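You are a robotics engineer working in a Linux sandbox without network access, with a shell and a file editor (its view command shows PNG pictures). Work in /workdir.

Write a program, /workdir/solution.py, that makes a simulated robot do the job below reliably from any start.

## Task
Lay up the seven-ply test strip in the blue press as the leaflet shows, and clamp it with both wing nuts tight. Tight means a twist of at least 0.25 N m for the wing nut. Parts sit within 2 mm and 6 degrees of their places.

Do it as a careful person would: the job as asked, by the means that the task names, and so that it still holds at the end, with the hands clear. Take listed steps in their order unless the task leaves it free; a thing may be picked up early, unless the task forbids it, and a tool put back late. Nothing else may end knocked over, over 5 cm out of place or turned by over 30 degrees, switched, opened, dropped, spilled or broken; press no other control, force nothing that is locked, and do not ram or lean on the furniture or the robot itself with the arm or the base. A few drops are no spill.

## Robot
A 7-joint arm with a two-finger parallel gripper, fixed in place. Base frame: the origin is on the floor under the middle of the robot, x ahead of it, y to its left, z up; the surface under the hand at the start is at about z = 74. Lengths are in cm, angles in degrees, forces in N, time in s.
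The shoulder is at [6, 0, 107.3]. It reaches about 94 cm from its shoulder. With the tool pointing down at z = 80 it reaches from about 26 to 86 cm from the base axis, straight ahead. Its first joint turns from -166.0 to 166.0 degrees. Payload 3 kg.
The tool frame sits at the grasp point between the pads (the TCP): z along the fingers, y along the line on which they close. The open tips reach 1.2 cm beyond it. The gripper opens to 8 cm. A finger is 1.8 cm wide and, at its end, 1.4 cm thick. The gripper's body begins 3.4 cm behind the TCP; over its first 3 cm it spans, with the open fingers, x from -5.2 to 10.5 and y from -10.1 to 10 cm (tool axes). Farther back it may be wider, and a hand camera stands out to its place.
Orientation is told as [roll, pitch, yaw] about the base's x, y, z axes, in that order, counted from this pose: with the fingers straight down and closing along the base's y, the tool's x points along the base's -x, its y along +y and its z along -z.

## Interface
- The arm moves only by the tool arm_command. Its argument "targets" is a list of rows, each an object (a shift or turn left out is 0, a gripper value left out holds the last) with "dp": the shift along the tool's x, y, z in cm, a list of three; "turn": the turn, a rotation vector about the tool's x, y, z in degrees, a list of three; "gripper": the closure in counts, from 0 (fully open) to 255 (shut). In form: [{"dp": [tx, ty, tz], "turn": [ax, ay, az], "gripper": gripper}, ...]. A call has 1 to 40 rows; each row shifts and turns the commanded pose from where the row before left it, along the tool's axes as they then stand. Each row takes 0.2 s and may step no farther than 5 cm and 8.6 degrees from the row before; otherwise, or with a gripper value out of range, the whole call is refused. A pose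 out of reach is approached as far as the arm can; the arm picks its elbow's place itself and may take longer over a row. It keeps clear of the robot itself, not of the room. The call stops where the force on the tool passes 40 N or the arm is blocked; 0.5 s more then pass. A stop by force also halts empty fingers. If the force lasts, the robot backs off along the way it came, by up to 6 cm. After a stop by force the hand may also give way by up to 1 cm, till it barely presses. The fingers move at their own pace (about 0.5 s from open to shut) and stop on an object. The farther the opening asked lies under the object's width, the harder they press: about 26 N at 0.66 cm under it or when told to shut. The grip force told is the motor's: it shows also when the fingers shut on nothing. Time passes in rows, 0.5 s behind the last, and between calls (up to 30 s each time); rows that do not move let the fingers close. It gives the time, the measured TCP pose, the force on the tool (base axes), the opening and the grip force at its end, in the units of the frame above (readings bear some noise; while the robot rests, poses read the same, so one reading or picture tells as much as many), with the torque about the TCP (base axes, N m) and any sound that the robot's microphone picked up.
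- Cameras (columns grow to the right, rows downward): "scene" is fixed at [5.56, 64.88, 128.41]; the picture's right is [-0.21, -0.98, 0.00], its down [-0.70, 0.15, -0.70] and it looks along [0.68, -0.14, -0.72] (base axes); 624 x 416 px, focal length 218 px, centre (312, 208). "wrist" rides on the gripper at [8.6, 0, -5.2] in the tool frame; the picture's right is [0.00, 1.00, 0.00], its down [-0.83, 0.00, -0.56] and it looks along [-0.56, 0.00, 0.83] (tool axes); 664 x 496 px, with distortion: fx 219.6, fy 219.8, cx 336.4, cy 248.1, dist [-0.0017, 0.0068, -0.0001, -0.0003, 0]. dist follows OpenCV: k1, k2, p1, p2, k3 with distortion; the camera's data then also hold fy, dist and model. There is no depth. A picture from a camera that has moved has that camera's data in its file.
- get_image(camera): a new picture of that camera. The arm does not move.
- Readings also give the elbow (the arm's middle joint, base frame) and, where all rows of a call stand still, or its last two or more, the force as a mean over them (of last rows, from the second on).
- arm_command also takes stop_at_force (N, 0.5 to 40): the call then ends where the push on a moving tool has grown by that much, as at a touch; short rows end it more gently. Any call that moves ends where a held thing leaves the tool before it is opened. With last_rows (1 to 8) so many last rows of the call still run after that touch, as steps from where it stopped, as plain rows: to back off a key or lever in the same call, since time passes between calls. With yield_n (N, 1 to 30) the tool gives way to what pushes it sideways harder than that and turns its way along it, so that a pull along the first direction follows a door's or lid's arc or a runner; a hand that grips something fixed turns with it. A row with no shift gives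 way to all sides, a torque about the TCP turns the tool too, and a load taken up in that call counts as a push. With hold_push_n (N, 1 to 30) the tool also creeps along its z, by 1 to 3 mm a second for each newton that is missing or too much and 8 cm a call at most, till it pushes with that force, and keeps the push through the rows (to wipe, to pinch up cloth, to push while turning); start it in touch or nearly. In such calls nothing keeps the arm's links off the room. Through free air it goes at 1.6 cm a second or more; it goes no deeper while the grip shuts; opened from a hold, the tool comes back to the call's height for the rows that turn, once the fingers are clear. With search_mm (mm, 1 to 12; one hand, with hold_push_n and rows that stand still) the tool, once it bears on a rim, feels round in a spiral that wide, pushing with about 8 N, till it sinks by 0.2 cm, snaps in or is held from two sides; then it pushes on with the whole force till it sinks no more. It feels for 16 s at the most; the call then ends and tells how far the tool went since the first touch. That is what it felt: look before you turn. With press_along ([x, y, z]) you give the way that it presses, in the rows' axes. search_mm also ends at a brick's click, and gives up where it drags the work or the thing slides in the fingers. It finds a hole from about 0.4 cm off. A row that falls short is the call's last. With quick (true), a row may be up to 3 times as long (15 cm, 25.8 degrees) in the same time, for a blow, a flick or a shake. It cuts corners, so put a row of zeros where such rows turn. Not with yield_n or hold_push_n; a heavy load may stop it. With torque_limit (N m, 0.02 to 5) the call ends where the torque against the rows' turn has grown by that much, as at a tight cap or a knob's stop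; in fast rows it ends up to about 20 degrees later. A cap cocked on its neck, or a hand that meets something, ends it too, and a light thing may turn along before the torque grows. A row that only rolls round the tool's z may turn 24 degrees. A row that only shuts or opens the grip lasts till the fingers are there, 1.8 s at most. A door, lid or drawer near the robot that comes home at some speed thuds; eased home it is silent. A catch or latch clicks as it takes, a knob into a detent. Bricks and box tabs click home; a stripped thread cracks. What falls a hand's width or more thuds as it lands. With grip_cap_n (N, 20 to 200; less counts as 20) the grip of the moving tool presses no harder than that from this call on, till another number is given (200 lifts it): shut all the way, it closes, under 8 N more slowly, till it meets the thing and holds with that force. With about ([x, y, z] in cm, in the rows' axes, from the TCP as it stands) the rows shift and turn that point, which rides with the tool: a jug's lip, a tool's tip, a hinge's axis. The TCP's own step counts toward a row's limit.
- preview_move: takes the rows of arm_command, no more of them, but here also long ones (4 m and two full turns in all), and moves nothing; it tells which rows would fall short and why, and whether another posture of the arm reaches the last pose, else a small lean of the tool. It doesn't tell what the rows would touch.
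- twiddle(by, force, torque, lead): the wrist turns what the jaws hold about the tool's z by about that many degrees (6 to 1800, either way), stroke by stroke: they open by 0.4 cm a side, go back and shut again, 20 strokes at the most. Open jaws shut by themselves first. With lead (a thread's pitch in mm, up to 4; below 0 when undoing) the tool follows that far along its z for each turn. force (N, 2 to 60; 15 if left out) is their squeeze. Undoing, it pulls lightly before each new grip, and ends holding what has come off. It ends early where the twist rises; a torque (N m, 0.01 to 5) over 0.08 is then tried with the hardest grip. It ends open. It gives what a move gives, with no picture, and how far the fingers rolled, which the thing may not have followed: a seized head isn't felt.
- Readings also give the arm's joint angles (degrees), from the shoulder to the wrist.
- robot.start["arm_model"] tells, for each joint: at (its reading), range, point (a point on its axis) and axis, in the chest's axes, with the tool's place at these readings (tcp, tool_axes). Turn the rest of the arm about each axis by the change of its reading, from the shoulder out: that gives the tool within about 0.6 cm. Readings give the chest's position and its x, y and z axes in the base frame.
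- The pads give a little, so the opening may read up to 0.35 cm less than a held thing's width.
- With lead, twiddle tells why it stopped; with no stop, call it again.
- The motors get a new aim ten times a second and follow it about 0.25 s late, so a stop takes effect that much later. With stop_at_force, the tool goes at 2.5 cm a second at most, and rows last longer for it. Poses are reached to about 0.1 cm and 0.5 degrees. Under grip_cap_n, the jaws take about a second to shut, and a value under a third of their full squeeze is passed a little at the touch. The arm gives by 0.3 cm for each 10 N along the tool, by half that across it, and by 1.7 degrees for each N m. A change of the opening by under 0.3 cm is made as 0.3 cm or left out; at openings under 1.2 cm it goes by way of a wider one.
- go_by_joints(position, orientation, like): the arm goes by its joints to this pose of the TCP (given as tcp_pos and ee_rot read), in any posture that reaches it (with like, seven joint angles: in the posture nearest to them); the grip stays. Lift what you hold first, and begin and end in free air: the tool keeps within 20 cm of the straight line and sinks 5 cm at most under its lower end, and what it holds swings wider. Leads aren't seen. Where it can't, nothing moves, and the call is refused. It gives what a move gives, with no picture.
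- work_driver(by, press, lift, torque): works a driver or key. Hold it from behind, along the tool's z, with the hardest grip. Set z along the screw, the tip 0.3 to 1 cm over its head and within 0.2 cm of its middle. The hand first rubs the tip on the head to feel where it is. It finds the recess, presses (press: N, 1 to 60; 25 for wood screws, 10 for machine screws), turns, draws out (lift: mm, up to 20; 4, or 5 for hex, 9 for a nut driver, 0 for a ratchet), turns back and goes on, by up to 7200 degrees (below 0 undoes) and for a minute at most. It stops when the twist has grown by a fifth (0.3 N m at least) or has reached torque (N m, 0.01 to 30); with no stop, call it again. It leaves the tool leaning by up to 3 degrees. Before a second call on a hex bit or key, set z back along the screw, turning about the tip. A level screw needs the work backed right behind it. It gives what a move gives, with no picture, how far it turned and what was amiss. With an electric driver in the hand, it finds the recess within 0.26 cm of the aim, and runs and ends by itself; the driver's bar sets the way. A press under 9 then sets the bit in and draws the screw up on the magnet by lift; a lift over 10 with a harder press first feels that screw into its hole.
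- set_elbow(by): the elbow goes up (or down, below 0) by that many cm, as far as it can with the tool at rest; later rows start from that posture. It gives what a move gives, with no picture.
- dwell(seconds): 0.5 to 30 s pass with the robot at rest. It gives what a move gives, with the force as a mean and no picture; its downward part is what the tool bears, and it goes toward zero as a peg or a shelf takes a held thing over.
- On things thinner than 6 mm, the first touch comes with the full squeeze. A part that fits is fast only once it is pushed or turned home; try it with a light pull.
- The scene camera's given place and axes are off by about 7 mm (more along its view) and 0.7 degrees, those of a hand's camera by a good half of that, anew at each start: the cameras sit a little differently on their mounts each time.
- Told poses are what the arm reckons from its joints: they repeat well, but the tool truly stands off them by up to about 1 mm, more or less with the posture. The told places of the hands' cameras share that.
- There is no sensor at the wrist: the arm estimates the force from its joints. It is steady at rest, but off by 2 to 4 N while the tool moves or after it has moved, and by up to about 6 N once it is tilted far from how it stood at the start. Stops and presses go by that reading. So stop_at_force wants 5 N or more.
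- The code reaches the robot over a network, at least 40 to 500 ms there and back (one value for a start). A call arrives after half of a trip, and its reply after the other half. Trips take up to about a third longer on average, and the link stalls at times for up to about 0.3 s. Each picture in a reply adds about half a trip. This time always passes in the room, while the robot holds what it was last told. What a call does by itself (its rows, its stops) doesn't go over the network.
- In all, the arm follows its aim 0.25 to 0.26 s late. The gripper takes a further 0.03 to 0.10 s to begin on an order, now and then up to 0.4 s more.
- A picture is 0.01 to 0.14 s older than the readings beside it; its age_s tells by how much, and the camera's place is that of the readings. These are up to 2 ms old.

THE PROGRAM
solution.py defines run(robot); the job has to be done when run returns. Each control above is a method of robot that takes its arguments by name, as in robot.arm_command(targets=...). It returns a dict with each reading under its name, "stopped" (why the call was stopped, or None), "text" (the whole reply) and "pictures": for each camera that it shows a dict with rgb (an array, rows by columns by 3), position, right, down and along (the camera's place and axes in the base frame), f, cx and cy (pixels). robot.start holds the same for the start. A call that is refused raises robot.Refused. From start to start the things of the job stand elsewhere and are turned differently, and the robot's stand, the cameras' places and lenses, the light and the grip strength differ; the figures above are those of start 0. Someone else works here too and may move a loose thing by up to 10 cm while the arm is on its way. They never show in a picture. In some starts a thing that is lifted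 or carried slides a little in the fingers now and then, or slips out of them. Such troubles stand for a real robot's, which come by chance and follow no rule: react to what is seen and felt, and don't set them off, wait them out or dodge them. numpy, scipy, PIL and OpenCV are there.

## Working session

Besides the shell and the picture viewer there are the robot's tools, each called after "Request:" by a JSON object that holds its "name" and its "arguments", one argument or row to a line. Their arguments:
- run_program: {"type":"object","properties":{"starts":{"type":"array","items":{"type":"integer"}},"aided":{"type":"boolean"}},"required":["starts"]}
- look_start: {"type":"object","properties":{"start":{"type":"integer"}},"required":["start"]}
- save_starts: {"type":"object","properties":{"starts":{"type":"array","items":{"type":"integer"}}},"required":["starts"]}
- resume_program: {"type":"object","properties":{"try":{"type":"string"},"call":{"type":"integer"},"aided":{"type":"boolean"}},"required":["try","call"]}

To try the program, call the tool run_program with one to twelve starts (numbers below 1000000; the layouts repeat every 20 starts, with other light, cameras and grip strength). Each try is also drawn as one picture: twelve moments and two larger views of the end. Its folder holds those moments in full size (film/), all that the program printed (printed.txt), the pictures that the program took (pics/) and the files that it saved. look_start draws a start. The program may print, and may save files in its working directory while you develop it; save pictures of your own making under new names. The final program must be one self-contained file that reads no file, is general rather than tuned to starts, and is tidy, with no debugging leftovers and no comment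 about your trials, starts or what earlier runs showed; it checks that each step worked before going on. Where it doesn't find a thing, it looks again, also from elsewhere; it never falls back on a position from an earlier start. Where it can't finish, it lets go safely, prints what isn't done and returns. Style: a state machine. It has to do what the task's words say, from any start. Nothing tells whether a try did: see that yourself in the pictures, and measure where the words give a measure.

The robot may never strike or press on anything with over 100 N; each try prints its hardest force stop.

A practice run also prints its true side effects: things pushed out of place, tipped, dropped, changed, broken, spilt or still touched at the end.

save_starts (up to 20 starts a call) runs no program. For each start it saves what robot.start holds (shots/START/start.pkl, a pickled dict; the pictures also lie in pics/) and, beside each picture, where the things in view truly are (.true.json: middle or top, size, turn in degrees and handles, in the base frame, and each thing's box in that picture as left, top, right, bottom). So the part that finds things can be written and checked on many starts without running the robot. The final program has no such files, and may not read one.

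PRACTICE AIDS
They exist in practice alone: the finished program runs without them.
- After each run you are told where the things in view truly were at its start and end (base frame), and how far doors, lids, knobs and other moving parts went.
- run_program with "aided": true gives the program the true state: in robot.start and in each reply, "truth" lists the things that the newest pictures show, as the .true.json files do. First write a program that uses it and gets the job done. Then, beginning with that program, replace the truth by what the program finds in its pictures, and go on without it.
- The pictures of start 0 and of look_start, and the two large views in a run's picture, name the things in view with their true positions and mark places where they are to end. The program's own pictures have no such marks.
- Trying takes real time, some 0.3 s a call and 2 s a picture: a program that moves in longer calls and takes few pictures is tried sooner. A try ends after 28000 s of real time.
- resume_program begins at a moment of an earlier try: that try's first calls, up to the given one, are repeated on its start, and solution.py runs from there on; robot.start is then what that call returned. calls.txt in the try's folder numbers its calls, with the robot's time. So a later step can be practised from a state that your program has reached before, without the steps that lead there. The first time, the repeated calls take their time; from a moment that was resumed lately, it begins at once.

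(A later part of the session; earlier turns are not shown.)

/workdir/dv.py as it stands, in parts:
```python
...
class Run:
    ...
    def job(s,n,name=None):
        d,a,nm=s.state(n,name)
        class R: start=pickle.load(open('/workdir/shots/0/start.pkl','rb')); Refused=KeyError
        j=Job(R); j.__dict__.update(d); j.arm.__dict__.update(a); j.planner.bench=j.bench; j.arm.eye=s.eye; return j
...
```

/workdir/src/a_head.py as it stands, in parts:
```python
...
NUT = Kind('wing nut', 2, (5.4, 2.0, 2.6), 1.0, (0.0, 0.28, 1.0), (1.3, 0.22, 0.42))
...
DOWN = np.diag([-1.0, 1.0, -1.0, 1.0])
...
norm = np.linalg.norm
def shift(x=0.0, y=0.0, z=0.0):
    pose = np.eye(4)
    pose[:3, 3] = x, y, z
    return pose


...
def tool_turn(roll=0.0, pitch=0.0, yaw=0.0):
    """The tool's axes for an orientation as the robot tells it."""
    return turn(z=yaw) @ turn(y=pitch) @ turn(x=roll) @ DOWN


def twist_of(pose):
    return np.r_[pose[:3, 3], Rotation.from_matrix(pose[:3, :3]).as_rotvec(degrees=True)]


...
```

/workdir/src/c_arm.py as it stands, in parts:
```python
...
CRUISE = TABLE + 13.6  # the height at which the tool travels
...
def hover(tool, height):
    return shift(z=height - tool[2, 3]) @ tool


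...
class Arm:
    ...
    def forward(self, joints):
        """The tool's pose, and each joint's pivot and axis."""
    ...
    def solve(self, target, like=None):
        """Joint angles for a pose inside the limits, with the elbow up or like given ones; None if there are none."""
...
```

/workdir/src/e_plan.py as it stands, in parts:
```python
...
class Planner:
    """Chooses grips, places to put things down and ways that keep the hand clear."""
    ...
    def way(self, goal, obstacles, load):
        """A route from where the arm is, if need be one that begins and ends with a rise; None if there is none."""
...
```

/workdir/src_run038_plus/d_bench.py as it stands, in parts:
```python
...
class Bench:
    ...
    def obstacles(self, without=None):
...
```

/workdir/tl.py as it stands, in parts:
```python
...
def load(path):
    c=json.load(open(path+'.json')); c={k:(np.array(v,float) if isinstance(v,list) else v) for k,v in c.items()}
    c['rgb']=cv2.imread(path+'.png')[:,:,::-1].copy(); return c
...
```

```bash
cd /workdir && cat > noway.py <<'EOF'
import dv
from dv import *
dv.log=lambda *a:None
R=Run('042_start401'); n=[x[0] for x in R.S if x[2]==17 and x[1]=='approach'][0]; j=R.job(n,'approach'); a=j.arm
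j.bench.waiting=[t for t in j.bench.waiting if t.kind is not NUT]
J0=np.array([-37.1,9.0,66.7,160.0,-80.8,5.6,70.8]); T=shift(z=2.85)@a.forward(J0)[0]; J1=a.solve(T,J0); print(J1)
a.joints=J1 if J1 is not None else J0; a.opening=5.3
ob=j.bench.obstacles(); load=np.zeros((1,3)); bad=0
for yaw in range(0,360,30):
  for pitch in (0,48):
    g=a.solve(shift(33,26,CRUISE)@tool_turn(0,pitch,yaw))
    if g is None: continue
    w=j.planner.way(g,ob,load)
    path=np.linspace(a.joints,g,15); P=np.array([a.forward(q)[0][:3,3] for q in path])
    print(yaw,pitch,w and len(w),'sag %.1f'%(P[[0,-1],2].min()-P[:,2].min()),'bow %.1f'%norm(P[7]-P[[0,-1]].mean(0)),end=' | ')
def sig(j):
    tool,p,ax=a.forward(j); Jm=np.vstack([np.cross(ax,tool[:3,3]-p).T,30*ax.T]); return np.linalg.svd(Jm)[1][-1]
rows=pickle.load(open('swing.pkl','rb')); m=np.array([min(sig(q) for q in np.linspace(r[5],r[6],5)) for r in rows])
print('\n',np.histogram(m,[0,2,3,4,4.5,5,5.5,6,7,8,20])[0])
np.set_printoptions(precision=0)
print([(r[4],int(r[5][3]),int(r[5][5]),round(float(k),1)) for r,k in zip(rows,m) if k<5.5 and r[4]!='wing '][:30])
print(sig(J0), [round(sig(a.solve(shift(32.7,26.4,z)@tool_turn(5.2,-15.3,37.2))),1) for z in (75.6,78,81,84,87.6)], [round(sig(a.solve(shift(26.8,31.2,z)@tool_turn(0,16.4,75.3))),1) for z in (75.6,78,81,84,87.6)])
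EOF
python noway.py
```

```text
None
0 0 1 sag 0.9 bow 3.3 | 0 48 1 sag 1.9 bow 10.6 | 30 0 1 sag 0.9 bow 3.3 | 30 48 1 sag 1.5 bow 10.0 | 60 0 1 sag 0.9 bow 3.3 | 60 48 1 sag 1.4 bow 8.5 | 90 0 1 sag 0.9 bow 3.3 | 90 48 1 sag 1.5 bow 6.3 | 120 0 1 sag 0.9 bow 3.3 | 120 48 1 sag 1.9 bow 4.1 | 150 0 1 sag 0.9 bow 3.3 | 150 48 1 sag 2.2 bow 3.5 | 180 0 1 sag 0.9 bow 3.3 | 180 48 1 sag 2.3 bow 4.5 | 210 0 1 sag 0.9 bow 3.3 | 210 48 1 sag 2.1 bow 5.0 | 240 0 1 sag 0.9 bow 3.3 | 240 48 1 sag 0.8 bow 6.9 | 270 48 1 sag 1.8 bow 8.3 | 300 0 1 sag 0.9 bow 3.3 | 300 48 1 sag 2.3 bow 10.1 | 330 0 1 sag 0.9 bow 3.3 | 330 48 1 sag 2.3 bow 10.7 | 
 [   5    9   57   37   21   49   48  100  105 1028]
[('core ', 45, 57, 4.0), ('core ', 41, 63, 3.0), ('press', 159, 0, 5.0), ('washe', 46, 52, 4.2), ('press', 157, 2, 5.5), ('washe', 44, 57, 3.8), ('washe', 41, 46, 3.3), ('washe', 41, 44, 3.3), ('core ', 46, 60, 4.1), ('core ', 45, 61, 3.9), ('press', 158, 1, 5.2), ('washe', 48, 59, 4.4), ('cross', 168, -3, 3.2), ('cross', 160, 2, 5.0), ('clamp', 164, -7, 2.7), ('press', 171, -7, 3.0), ('clamp', 158, 3, 5.3), ('clamp', 157, 10, 4.7), ('washe', 49, 56, 4.8), ('core ', 50, 44, 5.2), ('core ', 40, 54, 3.1), ('face ', 48, 56, 4.6), ('core ', 43, 62, 3.4), ('washe', 43, 62, 3.4), ('core ', 45, 57, 3.9), ('press', 160, 0, 4.8), ('washe', 41, 62, 3.0), ('washe', 47, 51, 4.3), ('washe', 49, 40, 5.0), ('washe', 45, 34, 4.3)]Traceback (most recent call last):
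  File "/workdir/noway.py", line 22, in <module>
    print(sig(J0), [round(sig(a.solve(shift(32.7,26.4,z)@tool_turn(5.2,-15.3,37.2))),1) for z in (75.6,78,81,84,87.6)], [round(sig(a.solve(shift(26.8,31.2,z)@tool_turn(0,16.4,75.3))),1) for z in (75.6,78,81,84,87.6)])
                          ~~~^^^^^^^^^^^^^^^^^^^^^^^^^^^^^^^^^^^^^^^^^^^^^^^^^^^^^^^
  File "/workdir/noway.py", line 17, in sig
    tool,p,ax=a.forward(j); Jm=np.vstack([np.cross(ax,tool[:3,3]-p).T,30*ax.T]); return np.linalg.svd(Jm)[1][-1]
              ~~~~~~~~~^^^
  File "/workdir/src/c_arm.py", line 46, in forward
    for pivot, axis, change in zip(self.pivots, self.axes, joints - self.rest):
                                                           ~~~~~~~^~~~~~~~~~~
TypeError: unsupported operand type(s) for -: 'NoneType' and 'float'
```

```bash
cd /workdir && cat > solution.py <<'EOF'
import numpy as np
from scipy.spatial.transform import Rotation as R
def run(robot):
    s = robot.start
    M = R.from_euler('xyz', s['ee_rot'], degrees=True).as_matrix() @ np.diag([-1, 1, -1])
    up = M.T @ (0, 0, 1)
    s = robot.arm_command(targets=[{'dp': (up * d).round(2).tolist()} for d in (1.2, 1.67)])
    print({k: s[k] for k in ('tcp_pos', 'ee_rot', 'joint angles', 'elbow', 'stopped')})
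EOF
```

```text
(no output)
```

Request:
{"name": "resume_program", "arguments": {
  "try": "043_start421",
  "call": 484
}}

```text
start 421: the program ran to its end; ended at 881 s after 1 calls; force stops 0; side effects: press nut is still touched; picture: runs/045_start421/film.png
truly, at the start (base frame, cm): face veneer middle [66.9, -2.8, 75.9], turned -34.0 degrees; crossband middle [6.1, 58.8, 76.0], turned -52.0 degrees; crossband middle [12.0, 51.8, 76.0], turned -50.0 degrees; crossband middle [18.0, 44.8, 76.0], turned -51.0 degrees; core veneer middle [71.3, 4.1, 75.9], turned -32.0 degrees; crossband middle [12.4, 64.2, 76.0], turned -47.0 degrees; crossband middle [18.3, 57.2, 76.0], turned -49.0 degrees; crossband middle [24.3, 50.2, 76.0], turned -49.0 degrees; core veneer middle [80.3, 17.8, 75.9], turned -33.0 degrees; crossband middle [18.7, 69.6, 76.0], turned -52.0 degrees; crossband middle [24.7, 62.6, 76.0], turned -51.0 degrees; crossband middle [30.6, 55.6, 76.0], turned -48.0 degrees; face veneer middle [75.6, 11.1, 75.9], turned -33.0 degrees; pressure plate middle [40.2, 23.2, 74.5], turned -44.0 degrees; clamp beam middle [45.9, 29.2, 75.5], turned -50.0 degrees; thick washer middle [25.3, 76.9, 75.8], turned -44.0 degrees
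truly, at the end (base frame, cm): face veneer middle [52.8, 37.1, 75.9], turned -45.0 degrees; crossband middle [47.7, 42.2, 76.9], turned -45.0 degrees; crossband middle [52.6, 37.2, 76.3], turned -45.0 degrees; crossband middle [47.7, 42.1, 76.3], turned -45.0 degrees; core veneer middle [52.7, 37.1, 76.6], turned -45.0 degrees; crossband middle [47.7, 42.2, 77.5], turned -45.0 degrees; crossband middle [52.6, 37.2, 76.9], turned -45.0 degrees; crossband middle [57.7, 32.1, 76.3], turned 135.0 degrees; core veneer middle [52.7, 37.1, 77.2], turned -45.0 degrees; crossband middle [57.7, 32.1, 77.5], turned 135.0 degrees; crossband middle [52.6, 37.2, 77.5], turned -45.0 degrees; crossband middle [57.7, 32.1, 76.9], turned 135.0 degrees; face veneer middle [52.7, 37.1, 77.9], turned -45.0 degrees; pressure plate middle [52.7, 37.1, 78.5], turned -45.0 degrees; clamp beam middle [52.7, 37.2, 80.5], turned -45.0 degrees; thick washer middle [62.4, 27.3, 82.2], turned -91.0 degrees
{'tcp_pos': [32.51, 26.39, 87.56], 'ee_rot': [0.4, -15.6, 37.4], 'joint angles': [-64.5, 38.2, 93.0, 161.4, -86.7, 34.1, 66.9], 'elbow': [21.68, -13.8, 132.4], 'stopped': None}
```

```bash
cd /workdir && cp final_043.py solution.py
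```

```text
(no output)
```

```bash
cd /workdir && cat > noway.py <<'EOF'
import dv
from dv import *
dv.log=lambda *a:None
R=Run('042_start401'); n=[x[0] for x in R.S if x[2]==17 and x[1]=='approach'][0]; j=R.job(n,'approach'); a=j.arm
j.bench.waiting=[t for t in j.bench.waiting if t.kind is not NUT]
a.joints=np.array([-64.5, 38.2, 93.0, 161.4, -86.7, 34.1, 66.9]); a.opening=5.3
ob=j.bench.obstacles(); load=np.zeros((1,3)); bad=0
for yaw in range(0,360,60):
  for pitch in (0,48):
    g=a.solve(shift(33,26,CRUISE)@tool_turn(0,pitch,yaw))
    if g is None: continue
    w=j.planner.way(g,ob,load)
    path=np.linspace(a.joints,g,15); P=np.array([a.forward(q)[0][:3,3] for q in path])
    print(yaw,pitch,w and len(w),'sag %.1f'%(P[[0,-1],2].min()-P[:,2].min()),'bow %.1f'%norm(P[7]-P[[0,-1]].mean(0)),end=' | ')
h=(a.joints+g)/2; m=a.forward(h)[0]; print('\n',h,twist_of(m@DOWN))
o=m[:2,3]-a.shoulder[:2]
for inward, up in ((0, 0), (0, 3), (-5, 2), (5, 2), (-10, 3)):
    print(a.solve(hover(shift(*(-inward*o/norm(o)))@m,CRUISE+up),h))
EOF
python noway.py
```

```text
0 0 None sag 10.0 bow 13.1 | 0 48 None sag 9.8 bow 13.6 | 60 0 None sag 10.0 bow 13.1 | 60 48 None sag 9.9 bow 11.9 | 120 0 None sag 10.0 bow 13.1 | 120 48 None sag 10.4 bow 12.0 | 180 0 None sag 10.0 bow 13.1 | 180 48 None sag 10.4 bow 13.0 | 240 0 None sag 10.0 bow 13.1 | 240 48 None sag 9.5 bow 13.7 | 300 0 None sag 10.0 bow 13.1 | 300 48 None sag 9.9 bow 16.0 | 
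 [-18.41  19.52  46.5  158.23  -9.38  43.67  48.76] [ 25.06  16.19  77.81 -13.43  32.84  -8.79]
[-10.45 -10.49  46.5  159.41  18.39  64.19  28.83]
[-10.46 -17.82  46.5  158.48  21.37  71.49  25.98]
[-11.31  -4.72  46.5  150.38  13.83  68.04  33.87]
[ -8.46 -26.87  46.5  166.95  26.72  72.09  20.25]
[-11.28   3.72  46.5  141.11   8.26  70.45  39.9 ]
```

```bash
cd /workdir && cat >> noway.py <<'EOF'
r0=Planner.route
def route(self,start,goal,obstacles,load,depth=4):
    P=np.array([a.forward(q)[0][:3,3] for q in np.linspace(start,goal,11)])
    print(' '*(4-depth),depth,start.round(0),goal.round(0),'sag %.1f'%(P[[0,-1],2].min()-P[:,2].min()),P[5].round(0)); return r0(self,start,goal,obstacles,load,depth)
Planner.route=route
g=a.solve(shift(33,26,CRUISE)@tool_turn(0,0,0)); print(j.planner.way(g,ob,load))
EOF
python noway.py | tail -12 | cut -c1-170
```

```text
 [-18.41  19.52  46.5  158.23  -9.38  43.67  48.76] [ 25.06  16.19  77.81 -13.43  32.84  -8.79]
[-10.45 -10.49  46.5  159.41  18.39  64.19  28.83]
[-10.46 -17.82  46.5  158.48  21.37  71.49  25.98]
[-11.31  -4.72  46.5  150.38  13.83  68.04  33.87]
[ -8.46 -26.87  46.5  166.95  26.72  72.09  20.25]
[-11.28   3.72  46.5  141.11   8.26  70.45  39.9 ]
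 4 [-64.  38.  93. 161. -87.  34.  67.] [ 44.  -6.   0. 161.  -0.  25.  44.] sag 10.0 [27. 20. 78.]
  3 [-64.  38.  93. 161. -87.  34.  67.] [  5. -18.  46. 165.  11.  44.  15.] sag 7.3 [27. 18. 80.]
   2 [-64.  38.  93. 161. -87.  34.  67.] [-13. -31.  70. 165.  23.  51.  -5.] sag 5.9 [27. 16. 82.]
    1 [-64.  38.  93. 161. -87.  34.  67.] [-22. -43.  81. 163.  32.  56. -19.] sag 5.1 [29. 15. 83.]
     0 [-64.  38.  93. 161. -87.  34.  67.] [-26. -50.  87. 162.  35.  59. -26.] sag 4.6 [30. 14. 83.]
None
```

```bash
cd /workdir && wc -l src/*.py && cat src/c_arm.py
```

```text
  158 src/a_head.py
  389 src/b_vision.py
  235 src/c_arm.py
  160 src/d_bench.py
  267 src/e_plan.py
  656 src/f_job.py
   71 src/z_debug.py
 1936 total
# ---------------------------------------------------------------- the arm

CRUISE = TABLE + 13.6  # the height at which the tool travels
STRETCH, FOREARM = 71.5, 7.8  # the wrist's longest way from the shoulder, and the forearm's radius


def hover(tool, height):
    return shift(z=height - tool[2, 3]) @ tool


def squared(tool):
    """The pose turned about its fingertips so that they close on a level line."""
    tips, closing = apply(tool, (0, 0, 1.2)), tool[:3, 1]
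    return shift(*tips) @ turn(*np.degrees(np.cross(closing, closing * (1, 1, 0)))) @ shift(*-tips) @ tool


class Trouble(Exception):
    """A step did not go as it should."""


class Arm:
    """The robot's controls, its kinematics and the pose that it was last told to take."""

    def __init__(self, robot):
        self.robot, self.eye = robot, Eye()
        model = robot.start['arm_model']
        chest = np.array(robot.start['chest position'], float)
        self.rest, self.limits = np.array(model['at'], float), np.array(model['range'], float)
        self.pivots = np.array(model['point'], float) + chest
        self.axes = np.array(model['axis'], float) / norm(model['axis'], axis=1, keepdims=True)
        self.rest_tool = shift(*(chest + model['tcp']))
        self.rest_tool[:3, :3] = Rotation.from_matrix(np.transpose(model['tool_axes'])).as_matrix()
        self.shoulder, self.wrist = self.pivots[0], apply(inv(self.rest_tool), self.pivots[5])
        self.read(robot.start)
        self.aim = self.tool

    def read(self, reply):
        self.reply = reply
        self.tool = shift(*reply['tcp_pos']) @ tool_turn(*reply['ee_rot'])
        self.joints = np.array(reply['joint angles'], float)
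        self.opening, self.stopped = reply['gripper_width'], reply['stopped']

    def forward(self, joints):
        """The tool's pose, and each joint's pivot and axis."""
        pose, pivots, axes = np.eye(4), [], []
        for pivot, axis, change in zip(self.pivots, self.axes, joints - self.rest):
            pivots.append(pose[:3, :3] @ pivot + pose[:3, 3])
            axes.append(pose[:3, :3] @ axis)
            link = turn(*(axis * change))
            link[:3, 3] = pivot - link[:3, :3] @ pivot
            pose = pose @ link
        return pose @ self.rest_tool, np.array(pivots), np.array(axes)

    def too_far(self, target):
        shoulder = apply(inv(target), self.shoulder)
        return np.hypot(norm(shoulder[:2]) - norm(self.wrist[:2]), shoulder[2] - self.wrist[2]) > STRETCH

    def solve(self, target, like=None):
        """Joint angles for a pose inside the limits, with the elbow up or like given ones; None if there are none."""
        if self.too_far(target):
            return None
        azimuth = heading(apply(target, (0, 0, self.wrist[2])) - self.shoulder)
        joints = np.array([azimuth, 15, 0, 115, 0, 55, azimuth - heading(target[:3, 1]) + 90] if like is None else like)
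        free = [0, 1, 3, 4, 5, 6]
        for _ in range(40):
            tool, pivots, axes = self.forward(joints)
            error = np.r_[target[:3, 3] - tool[:3, 3], 30 * np.radians(twist_of(target @ inv(tool))[3:])]
            if norm(error) < 0.02:
                joints[6] = (joints[6] + 225) % 360 - 225
                inside = (joints > self.limits[:, 0] + 2.5) & (joints < self.limits[:, 1] - 2.5)
                return joints if inside.all() and joints[3] > 40 else None
            slopes = np.vstack([np.cross(axes, tool[:3, 3] - pivots).T, 30 * axes.T])[:, free]
            step = np.degrees(np.linalg.solve(slopes.T @ slopes + 2 * np.eye(6), slopes.T @ error))
            joints[free] += step * min(1, 25 / abs(step).max())
        return None

    def forearm(self, joints):
        """The middles of balls that enclose the forearm and the wrist."""
        _, pivots, axes = self.forward(joints)
        line = np.linspace(pivots[3], pivots[5], 9)[3:]
        return np.vstack([line, line[-3:] + 8.5 * axes[5]])

    def over(self, tool, height=CRUISE):
        """The pose at cruising height over this one, or farther out where the arm would fold too far."""
        outward = tool[:2, 3] - self.shoulder[:2]
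        for distance in (0, 3, 6, 9):
            high = hover(shift(*(outward / norm(outward) * distance)) @ tool, height)
            if self.solve(high) is not None:
                return high
        return None

    def posture(self, tool, obstacles):
        """Joint angles for a pose that can be reached straight from above with the forearm clear; else None."""
        low = self.solve(tool)
        if low is None or obstacles.gap(self.forearm(low), FOREARM) < 0:
            return None
        high = self.over(tool)
        return low if high is not None and abs(low - self.solve(high)).max() < 50 else None

    def polar(self, azimuth, radius, height):
        return shift(*self.shoulder[:2], height) @ turn(z=azimuth) @ shift(radius)

    def look(self):
        return View(self.eye, self.robot.get_image(camera='wrist')['pictures']['wrist'], self.tool, self.opening)

    def command(self, rows, target, **options):
        self.read(self.robot.arm_command(targets=rows, **options))
        self.aim = self.tool if self.stopped or 'hold_push_n' in options else target

    def check_arrival(self):
        """After a move through free air, go on from where the tool is if that is not where it was sent."""
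        if differs(self.aim, self.tool, 0.2, 1.2):
            self.aim = self.tool
        if self.stopped:
            raise Trouble('the move was stopped: %s' % self.stopped)

    def rows(self, targets, step=3.0, swing=8.0):
        """Rows that take the tool in straight lines through the targets; each makes good the rounding of the last."""
        rows, start, pose = [], self.aim, self.aim
        for target in targets:
            twist = twist_of(inv(start) @ target)
            count = int(max(1, np.ceil(norm(twist[:3]) / step), np.ceil(norm(twist[3:]) / swing - 0.01)))
            for k in range(1, count + 1):
                row = twist_of(inv(pose) @ start @ pose_of(twist * k / count))
                row = np.r_[row[:3].round(2), row[3:].round(1)]
                rows.append({'dp': row[:3].tolist(), 'turn': row[3:].tolist()})
                pose = pose @ pose_of(row)
            start = target
        return rows

    def glide(self, *targets, step=3.0, swing=8.0, **options):
        """Move in straight lines; tells whether the call ran to its end."""
        self.command(self.rows(targets, step, swing), targets[-1], **options)
        return not self.stopped

    def move(self, *targets, **options):
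        self.glide(*targets, **options)
        self.check_arrival()

    def lower(self, target, force, steps=4):
        """Go down to a pose, over the last bit in small steps, unless something is met."""
        stops = [shift(z=height) @ target for height in np.linspace(0.6, 0, steps + 1)]
        self.glide(*stops, step=0.6, stop_at_force=force)

    def swing(self, joints, splits=3):
        """Go to a posture by the joints; in halves if the robot finds the whole way too wide."""
        target = self.forward(joints)[0]
        angles = Rotation.from_matrix((target @ DOWN)[:3, :3]).as_euler('xyz', degrees=True)
        try:
            self.read(self.robot.go_by_joints(position=target[:3, 3].tolist(), orientation=angles.tolist(),
                                              like=joints.tolist()))
        except self.robot.Refused:
            if not splits:
                raise
            for stop in ((self.joints + joints) / 2, joints):
                self.swing(stop, splits - 1)
        self.aim = target
        self.check_arrival()

    def settle(self, target, slack=0.035, angle=0.15):
        """The arm ignores tiny steps, so come at the target anew until it reads right."""
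        for _ in range(5):
            error = inv(target) @ self.tool
            askew = norm(twist_of(target @ error @ inv(target))[3:] * (0.3, 0.3, 1)) > angle
            if not askew and apart(self.tool, target) <= slack:
                return
            self.move(shift(z=0.3) @ target @ turn(z=1.4 * askew), target)

    def feel(self):
        """Bear down lightly and feel round for a hole."""
        self.command([{}] * 3, self.aim, hold_push_n=8, search_mm=4, press_along=(-self.aim[2, :3]).tolist())

    def open_to(self, width):
        self.command([{'gripper': int(np.clip(255 * (1 - width / 8), 0, 255))}], self.aim)


# ---------------------------------------------------------------- keeping clear

BODY = np.vstack([lattice(np.linspace(-1.7, 1.7, 4), np.linspace(-9.9, 9.9, 23), [-3.4]),
                  lattice([-2.15, 2.15], np.linspace(-10.2, 10.2, 19), [-4.2, -6, -8, -10, -11.5, -13]),
                  lattice([-1, 0, 1], [-10.2, 10.2], [-4.2, -6, -8, -10, -18]),
                  lattice([-3.2, -4.2, -5.2], np.linspace(-2.7, 2.7, 6), [-4.5, -6.4, -8.5]),
                  lattice(np.linspace(4.5, 9.7, 6), np.linspace(-3, 3, 6), [-5.0]),
                  lattice([6, 8.5, 10.8], [-3, -1, 1, 3], [-6.6, -8.5])]
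                 + [circle(14) * 5.6 - (0, 0, back) for back in (12, 16, 20, 25, 30)])


@lru_cache(256)
def finger_points(opening):
    rings = [lattice(np.linspace(-half, half, 4), opening / 2 + np.linspace(inner, outer, 4), [z])
             for z, half, inner, outer in ((1.2, 0.9, 0, 1.4), (0.2, 0.9, 0, 1.45), (-0.8, 0.95, 0, 1.6),
                                           (-1.7, 1.0, 0.15, 2.1), (-2.6, 1.05, 0.3, 2.6))]
    return np.vstack(rings + [ring * (1, -1, 1) for ring in rings])


def tip_depth(tool, opening=0.0):
    """How far the lowest corner of the fingertips lies under the TCP."""
    return -(lattice((-0.9, 0.9), (-opening / 2, opening / 2), [1.2]) @ tool[2, :3]).min()


def post(pose, length, width, top=0.0):
    """A box that stands under the pose and reaches down through the bench."""
    return pose @ shift(z=top - 10), (length / 2, width / 2, 10)


class Obstacles:
    """The bench top and boxes on it."""

    def __init__(self, boxes=()):
        self.frames = np.array([inv(pose) for pose, _ in boxes]).reshape(-1, 4, 4)
        self.halves = np.array([half for _, half in boxes], float).reshape(-1, 3)

    def distances(self, points, within):
        """Each point's distance from the nearest box; below zero inside one."""
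        middle = points.mean(0)
        bounds = norm(np.maximum(abs(self.frames[:, :3] @ np.r_[middle, 1]) - self.halves, 0), axis=1)
        near = bounds < norm(points - middle, axis=1).max() + within
        frames = self.frames[near]
        beyond = abs(frames[:, :3, :3] @ points.T + frames[:, :3, 3:]) - self.halves[near, :, None]
        return (norm(np.maximum(beyond, 0), axis=1) + np.minimum(beyond.max(1), 0)).min(0, initial=within)

    def gap(self, points, radius=0.0):
        """The room round points, or round balls about them."""
        return min(self.distances(points, 5 + radius).min(), points[:, 2].min() - TABLE) - radius

    def room(self, tool, opening, lift=0.0):
        """The room round the hand, whose body is to keep a little farther off than its fingers."""
        return min(self.gap(apply(shift(z=lift) @ tool, finger_points(opening))), self.gap(apply(tool, BODY)) - 0.3)

    def grip_room(self, tool, opening, width):
        """The room for a grip, in which the fingertips may come close to what is under them."""
        if any(self.gap(apply(tool, finger_points(span))) < 0.02 for span in (opening, width - 0.1)):
            return -1.0
        return self.room(tool, opening, 0.45)
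```

```bash
cd /workdir && cat src/e_plan.py && cat noway.py
```

```text
# ---------------------------------------------------------------- planning grips and ways

Step = namedtuple('Step', 'name kind x base')
# hold: the tool's pose in the part's frame.  width: what the shut fingers should then span.
Grip = namedtuple('Grip', 'hold opening width')
LEANS = (0, -8, 8, -16, 16, -24, 24, -32, 32, 40, 48)


def recipe():
    """The leaflet's steps: each part's place along the press and the height that it rests on."""
    steps, base = [], 0.0
    for ply, kind in enumerate((FACE, BAND, CORE, BAND, CORE, BAND, FACE, PLATE, BEAM, WASHER, NUT), 1):
        places = {BAND: (7.06, 0.06, -7.06), WASHER: (STUD_X, -STUD_X), NUT: (STUD_X, -STUD_X)}.get(kind, (0.0,))
        for number, x in enumerate(places, 1):
            name = kind.name + (' %d' % number) * (len(places) > 1) + (' of ply %d' % ply) * (ply <= 7)
            steps.append(Step(name, kind, x, base))
        base += kind.size[2]
    return steps


# Where along its length a part may be held, best first: the heavy ones would pivot if held far from their middle.
OFFSETS = {BAND: (0, 0.8, -0.8, 1.6, -1.6, 2.4, -2.4), WASHER: (0,), PLATE: (-1.5, 0, 1.3, -2.8, 2.8),
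           BEAM: (-4.6, -3, -5.6, -1.5, 0, 1.5, 3, 5)}
OFFSETS[FACE] = OFFSETS[CORE] = (-1.5, 0, 1.3, 5.6, 6.6, -5.6, 7.6, -7.6, 3.5, -3.5, 9.2, -9.2)


def edge_grips(part):
    """Ways to take a flat part by its edges, each with its cost."""
    kind = part.kind
    length, width, thickness = kind.size
    depths = {PLATE: (0.85, 0.6, 0.38), BEAM: (1.9, 1.1)}.get(kind, thickness + np.array([0.55, 0.2, -0.08]))
    ways = [(0, yaw, width) for yaw in range(0, 360, 20 if kind is WASHER else 180)]
    ways += [(2, yaw, length) for yaw in (90, 270) if kind is BAND]
    for (cost, yaw, span), pitch, roll in product(ways, LEANS[:-1], (0, -3, 3, -6, 6, -12, 12)):
        lean = tool_turn(roll, pitch)
        reach = tip_depth(lean) - span / 2 * abs(np.tan(np.radians(roll)))
        for (rank, offset), (shallow, depth), spare in product(enumerate(OFFSETS[kind]), enumerate(depths), (1.4, 0.7)):
            if span + spare <= 8 and (span == width or abs(offset) < 2) and not (roll and depth < 0.35):
                yield (cost + 0.5 * rank + 1.2 * shallow + (spare < 1) + 0.1 * abs(pitch) + roll ** 2 / 11,
                       Grip(turn(z=yaw) @ shift(offset, 0, reach - depth) @ lean, span + spare, span))


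def standing_grips():
    """Ways to take a wing nut that stands: by its wing tips, by its hub or, if it is hemmed in, by one wing."""
    ways = [(abs(skew) / 3 + 3 * (z > 2), 0, z, 90 + skew, NUT_SPAN, 1.4) for z in (1.6, 2.6) for skew in (0, 10, -10)]
    ways += [(1 + abs(skew) / 12, 0, 1.6, skew, 2 * HUB_RADIUS, 1.4) for skew in (0, 15, -15, 30, -30, 42, -42)]
    ways += [(8 + abs(skew) / 12, x, 2.6, skew, WING_THICKNESS, 1.2 + abs(skew) / 25)
             for x, skew in product((2.1, -2.1), (0, 20, -20, 40, -40))]
    for (cost, x, z, yaw, width, spare), flip, pitch, cramped in product(ways, (0, 180), LEANS, (0, 1)):
        hold = shift(x, 0, z) @ tool_turn(0, pitch, yaw + flip)
        yield cost + 0.1 * abs(pitch) + 2 * cramped, Grip(hold, width + spare - 0.6 * cramped, width)


def lying_grips(nut):
    """Ways to take a wing nut that lies on its side: by its wing tips, by its hub or by one wing."""
    ways = [(0.0, (0, 0, 1.7), (1, 0, 0), NUT_SPAN, (0, 10, -10, 20, -20)),
            (0.5, (0, 0, 0.75), (0, 0, 1), 1.4, (0, 12, -12, 24, -24))]
    ways += [(1.0, (side * 1.8, 0, 1.45), (0.67 * side, 0, -0.74), 1.4, (0, 10, -10)) for side in (1, -1)]
    hub, *wings = solids(NUT)
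    skin = np.vstack([hub] + [np.linspace(wing, np.roll(wing, 2, 0), 8).reshape(-1, 3) for wing in wings])
    for cost, centre, closing, width, skews in ways:
        x, y, z = apply(nut.pose, centre)
        for skew, flip, pitch, extra, spare in product(skews, (90, 270), LEANS, (0, 0.4), (1.5, 0.9)):
            lean = tool_turn(0, pitch, heading(nut.pose[:3, :3] @ closing) + flip + skew)
            tool = shift(x, y, max(z - 0.87 + extra, TABLE + 0.08) + tip_depth(lean)) @ lean
            hold = inv(nut.pose) @ tool
            along, across, depth = apply(inv(hold), skin).T
            between = across[(abs(along) < 1.05) & (depth < 1.3)]
            if len(between) > 8:
                span, middle = np.ptp(between), (between.min() + between.max()) / 2
                awkwardness = 0.1 * abs(skew) + 0.02 * abs(pitch) + 3 * extra + (spare < 1)
                yield (cost + awkwardness + 2 * max(span - width - 0.3, 0),
                       Grip(hold @ shift(0, middle), span + spare, (span + width) / 2))


def grips(part):
    if part.kind is not NUT:
        return edge_grips(part)
    return standing_grips() if tilt(part.pose) < 20 else lying_grips(part)


def letting_go(kind, goal, held):
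    """The tool's pose for opening: the part just over its goal, the fingertips clear of what it rests on."""
    tool = goal @ inv(held)
    sole = apply(goal, np.vstack(solids(kind)))[:, 2].min()
    return shift(z=0.1 + max(0.0, sole - tool[2, 3] + tip_depth(tool, kind.size[1]))) @ tool


class Planner:
    """Chooses grips, places to put things down and ways that keep the hand clear."""

    def __init__(self, arm, bench):
        self.arm, self.bench = arm, bench

    def seat(self, step):
        """The pose in which the step's part is to end."""
        return self.bench.press.pose @ shift(step.x, 0, step.base + (0 if step.kind is NUT else step.kind.size[2]))

    def easiest(self, goals, part, grip, favourite=None):
        """The goal at which the hand has room and the arm is most at ease; None if there is none."""
        obstacles, options = self.bench.obstacles(part), []
        favourite = self.arm.joints[6] if favourite is None else favourite
        for goal in goals:
            tool = letting_go(part.kind, goal, inv(grip.hold))
            room = obstacles.room(tool, grip.width + 1.0, 0.45)
            joints = self.arm.posture(tool, obstacles) if room > 0.12 else None
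            if joints is not None:
                options.append(((abs(joints[6] - favourite) + abs(joints[4])) / 400 - min(room, 0.3), goal))
        return min(options, key=lambda option: option[0])[1] if options else None

    def seating(self, part, step, grip):
        """The pose in the press to which the part can be brought with this grip; else None."""
        _, closing, fingers, place = grip.hold[:3].T
        on_axis = fingers[2] < -0.985 and norm(place[:2]) < 1
        if part.kind is not step.kind or abs(closing[2]) > 0.13 or part.kind is NUT and not on_axis:
            return None
        flips = range(0, 360, 30 if part.kind in (WASHER, NUT) else 180)
        return self.easiest([self.seat(step) @ turn(z=flip) for flip in flips], part, grip,
                            -185 if part.kind is NUT else None)

    @staticmethod
    def resting(nut, grip):
        """How a nut so held can be set on the bench: upright enough to stand, else flat on its hub, else as it is."""
        axis = np.cross(grip.hold[:3, 2], (0, 0, -1))
        poses = [turn(*(slant * axis / (norm(axis) + 1e-9))) for slant in range(0, 23, 2)]
        poses += [turn(x=np.copysign(90, -grip.hold[1, 2])), shift(*-nut.pose[:3, 3]) @ nut.pose]
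        for pose in poses:
            pose = shift(z=TABLE - apply(pose, np.vstack(solids(NUT)))[:, 2].min()) @ pose
            if Obstacles().grip_room(pose @ grip.hold, grip.opening, grip.width) > 0.12:
                break
        return pose

    def racking(self, part, grip):
        """A pose for a flat part on a vacant place of its rack; None if there is none."""
        others, kind = self.bench.obstacles(part), part.kind
        homes = [shift(z=kind.size[2] - home.kind.size[2]) @ home.pose for home in self.bench.homes
                 if home.kind.size[:2] == kind.size[:2] and (home.pose[2, 3] > TABLE + 1.5 or kind is BEAM)]
        homes = [home for home in homes if others.gap(apply(shift(z=0.25) @ home, solids(kind)[0])) > 0.05]
        flips = range(0, 360, 30 if kind is WASHER else 180)
        return self.easiest([home @ turn(z=flip) for home, flip in product(homes, flips)], part, grip)

    def parking(self, part, grip, skip=0):
        """A pose aside for the part; a nut goes on the bare bench, if it must lie then so that it can be stood up."""
        if part.kind is not NUT:
            return self.racking(part, grip)
        pose, obstacles = self.resting(part, grip), self.bench.obstacles(part)
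        righting = [other for cost, other in grips(Thing(NUT, pose))
                    if tilt(pose) > 30 and cost < 1 and other.hold[2, 2] < -0.5]

        def rightable(goal):
            return any(obstacles.grip_room(goal @ hold, opening, width) > 0.3
                       and self.arm.posture(goal @ hold, obstacles) is not None for hold, opening, width in righting)

        for fussy, (x, y, _) in product((True, False), self.bench.free_places(part)[skip:]):
            goals = [shift(x, y) @ turn(z=yaw) @ pose for yaw in range(0, 360, 20)]
            goal = self.easiest(filter(rightable, goals) if fussy else goals, part, grip, -45)
            if goal is not None:
                return goal
        return None

    def sequel(self, part, step, grip):
        """The cost of what follows a grip: nothing if the part can go straight to its seat."""
        if self.seating(part, step, grip) is not None:
            return 0
        slant = tilt(self.resting(part, grip)) if part.kind is NUT else 90
        return 5 + slant / 6 if slant < 30 else 11 + max(slant - 95, 0) / 5

    def best_grip(self, part, step, spoilt=(), least=np.inf):
        """The cheapest grip that has room and is unlike those that failed, or None, and its cost."""
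        obstacles, best = self.bench.obstacles(part), None
        floor = 5 * (part.kind is not step.kind or part.kind is NUT and tilt(part.pose) > 20)
        for cost, grip in sorted(grips(part), key=lambda option: option[0]):
            if cost + floor >= least:
                break
            tool = part.pose @ grip.hold
            if self.arm.too_far(tool):
                continue
            room = obstacles.grip_room(tool, grip.opening, grip.width)
            cost += 6 * max(0.5 - room, 0) + 40 * max(0.05 - room, 0)
            cost += 2 * sum(not differs(tool, other, 0.7, 7) for other in spoilt)
            joints = self.arm.posture(tool, obstacles) if room > -0.15 and cost + floor < least else None
            if joints is not None:
                cost += abs(joints[6] + 45) / 600
                cost += self.sequel(part, step, grip) if cost + floor < least else np.inf
                if cost < least:
                    best, least = grip, cost
        log('grip', part.kind.name, round(least, 2), best and (twist_of(part.pose @ best.hold @ DOWN), best.opening))  #D
        return best, least

    def pressing(self, part, slide):
        """A pose in which a fingertip's corner can bear on a flat part all through a slide; None if there is none."""
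        obstacles, options, way = self.bench.obstacles(part), [], slide / norm(slide)
        extent = min(np.array(part.kind.size[:2]) / 2 / (abs(way @ part.pose[:3, :2]) + 1e-9))
        under = apply(shift(*slide) @ part.pose, lattice((-1.8, 1.8), (-0.4, 0.4), [-part.kind.size[2] - 0.35]))
        aheads = [ahead for ahead in np.arange(0, extent - 1, 2.2)
                  if all(obstacles.gap(point[None] + ahead * way) < 0 for point in under)]
        for ahead, roll, pitch, yaw in product(aheads, (-8, 8), (-8, 8, -18, 18, -28, 28, -36, 36), range(0, 360, 30)):
            lean = tool_turn(roll, pitch, yaw)
            corners = apply(lean, lattice((-0.9, 0.9), (-1.4, 1.4), [1.2]))
            tool = shift(*(part.middle + ahead * way - corners[corners[:, 2].argmin()])) @ lean
            poses = [shift(*(share * slide)) @ tool for share in (0, 0.5, 1)]
            room = min(obstacles.room(pose, 0.0, 0.3) for pose in poses)
            if room > 0.3 and all(self.arm.posture(pose, obstacles) is not None for pose in poses):
                wrist = abs(self.arm.solve(tool)[6] + 45)
                options.append((ahead / 12 + abs(pitch) / 40 - min(room, 1.0) + wrist / 400, tool))
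        return min(options, key=lambda option: option[0])[1] if options else None

    def sliding(self, part, step, least):
        """The best slide after which a flat part that lies far off or hemmed in is easier to take; else None."""
        if part.kind is NUT or tilt(part.pose) > 3 or self.bench.in_press(part):
            return None
        obstacles, pose = self.bench.obstacles(part), part.pose
        sole = apply(shift(z=0.15 - part.kind.size[2]) @ pose, outline(part.kind)[0] * (1, 1, 0))
        best, on_rack = None, sole[:, 2].min() > TABLE + 0.6
        for distance, way in product((1.2, 2.5, 4.5, 6.5, 8.5), circle(4 if on_rack else 12)):
            slide = pose[:3, :3] @ way * distance
            if (on_rack and abs(way[1]) * distance > 1.3
                    or min(obstacles.gap(sole + share * slide) for share in (0.3, 0.6, 1)) < 0.03):
                continue
            part.pose = shift(*slide) @ pose
            grip, cost = self.best_grip(part, step, least=least - distance / 2)
            part.pose = pose
            if grip and self.pressing(part, slide) is not None:
                best, least = slide, cost + distance / 2
        return best

    def route(self, start, goal, obstacles, load, depth=4):
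        """Postures between which the arm can go by its joints without touching anything; None if none are found."""
        arm = self.arm

        def room(joints):
            tool = arm.forward(joints)[0]
            return min(obstacles.room(tool, arm.opening), obstacles.gap(apply(tool, load)),
                       obstacles.gap(arm.forearm(joints), FOREARM - 1))

        count = int(abs(goal - start).max() / 6 + abs(goal - start)[0] / 2) + 2
        path = np.linspace(start, goal, count)
        places = np.array([arm.forward(joints)[0][:3, 3] for joints in path])
        lowest = places[[0, -1], 2].min()
        needed = min(1.2, min(room(start), room(goal)) - 0.15)
        sag, bow = lowest - places[:, 2].min(), norm(places[count // 2] - places[[0, -1]].mean(0))
        if sag < 3 and bow < 17 and all(room(joints) > needed for joints in path[1:-1]):
            return [goal]
        halfway = (start + goal) / 2
        middle = arm.forward(halfway)[0]
        outward = middle[:2, 3] - arm.shoulder[:2]
        for inward, up in ((0, 0), (0, 3), (-5, 2), (5, 2), (10, 3), (16, 5), (24, 8)) if depth else ():
            via = hover(shift(*(-inward * outward / norm(outward))) @ middle, max(lowest, CRUISE) + up)
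            joints = arm.solve(via, halfway)
            if joints is not None and room(joints) > 3.5:
                first = self.route(start, joints, obstacles, load, depth - 1)
                second = first and self.route(joints, goal, obstacles, load, depth - 1)
                return second and first + second
        return None

    def way(self, goal, obstacles, load):
        """A route from where the arm is, if need be one that begins and ends with a rise; None if there is none."""
        arm = self.arm
        route = self.route(arm.joints, goal, obstacles, load)
        for lift in (4, 9, 16):
            ends = [arm.solve(shift(z=lift) @ arm.forward(joints)[0], joints) for joints in (arm.joints, goal)]
            if not route and all(end is not None for end in ends):
                high = self.route(*ends, obstacles, load)
                route = high and ends[:1] + high + [goal]
        return route

import dv
from dv import *
dv.log=lambda *a:None
R=Run('042_start401'); n=[x[0] for x in R.S if x[2]==17 and x[1]=='approach'][0]; j=R.job(n,'approach'); a=j.arm
j.bench.waiting=[t for t in j.bench.waiting if t.kind is not NUT]
a.joints=np.array([-64.5, 38.2, 93.0, 161.4, -86.7, 34.1, 66.9]); a.opening=5.3
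ob=j.bench.obstacles(); load=np.zeros((1,3)); bad=0
for yaw in range(0,360,60):
  for pitch in (0,48):
    g=a.solve(shift(33,26,CRUISE)@tool_turn(0,pitch,yaw))
    if g is None: continue
    w=j.planner.way(g,ob,load)
    path=np.linspace(a.joints,g,15); P=np.array([a.forward(q)[0][:3,3] for q in path])
    print(yaw,pitch,w and len(w),'sag %.1f'%(P[[0,-1],2].min()-P[:,2].min()),'bow %.1f'%norm(P[7]-P[[0,-1]].mean(0)),end=' | ')
h=(a.joints+g)/2; m=a.forward(h)[0]; print('\n',h,twist_of(m@DOWN))
o=m[:2,3]-a.shoulder[:2]
for inward, up in ((0, 0), (0, 3), (-5, 2), (5, 2), (-10, 3)):
    print(a.solve(hover(shift(*(-inward*o/norm(o)))@m,CRUISE+up),h))
r0=Planner.route
def route(self,start,goal,obstacles,load,depth=4):
    P=np.array([a.forward(q)[0][:3,3] for q in np.linspace(start,goal,11)])
    print(' '*(4-depth),depth,start.round(0),goal.round(0),'sag %.1f'%(P[[0,-1],2].min()-P[:,2].min()),P[5].round(0)); return r0(self,start,goal,obstacles,load,depth)
Planner.route=route
g=a.solve(shift(33,26,CRUISE)@tool_turn(0,0,0)); print(j.planner.way(g,ob,load))
```

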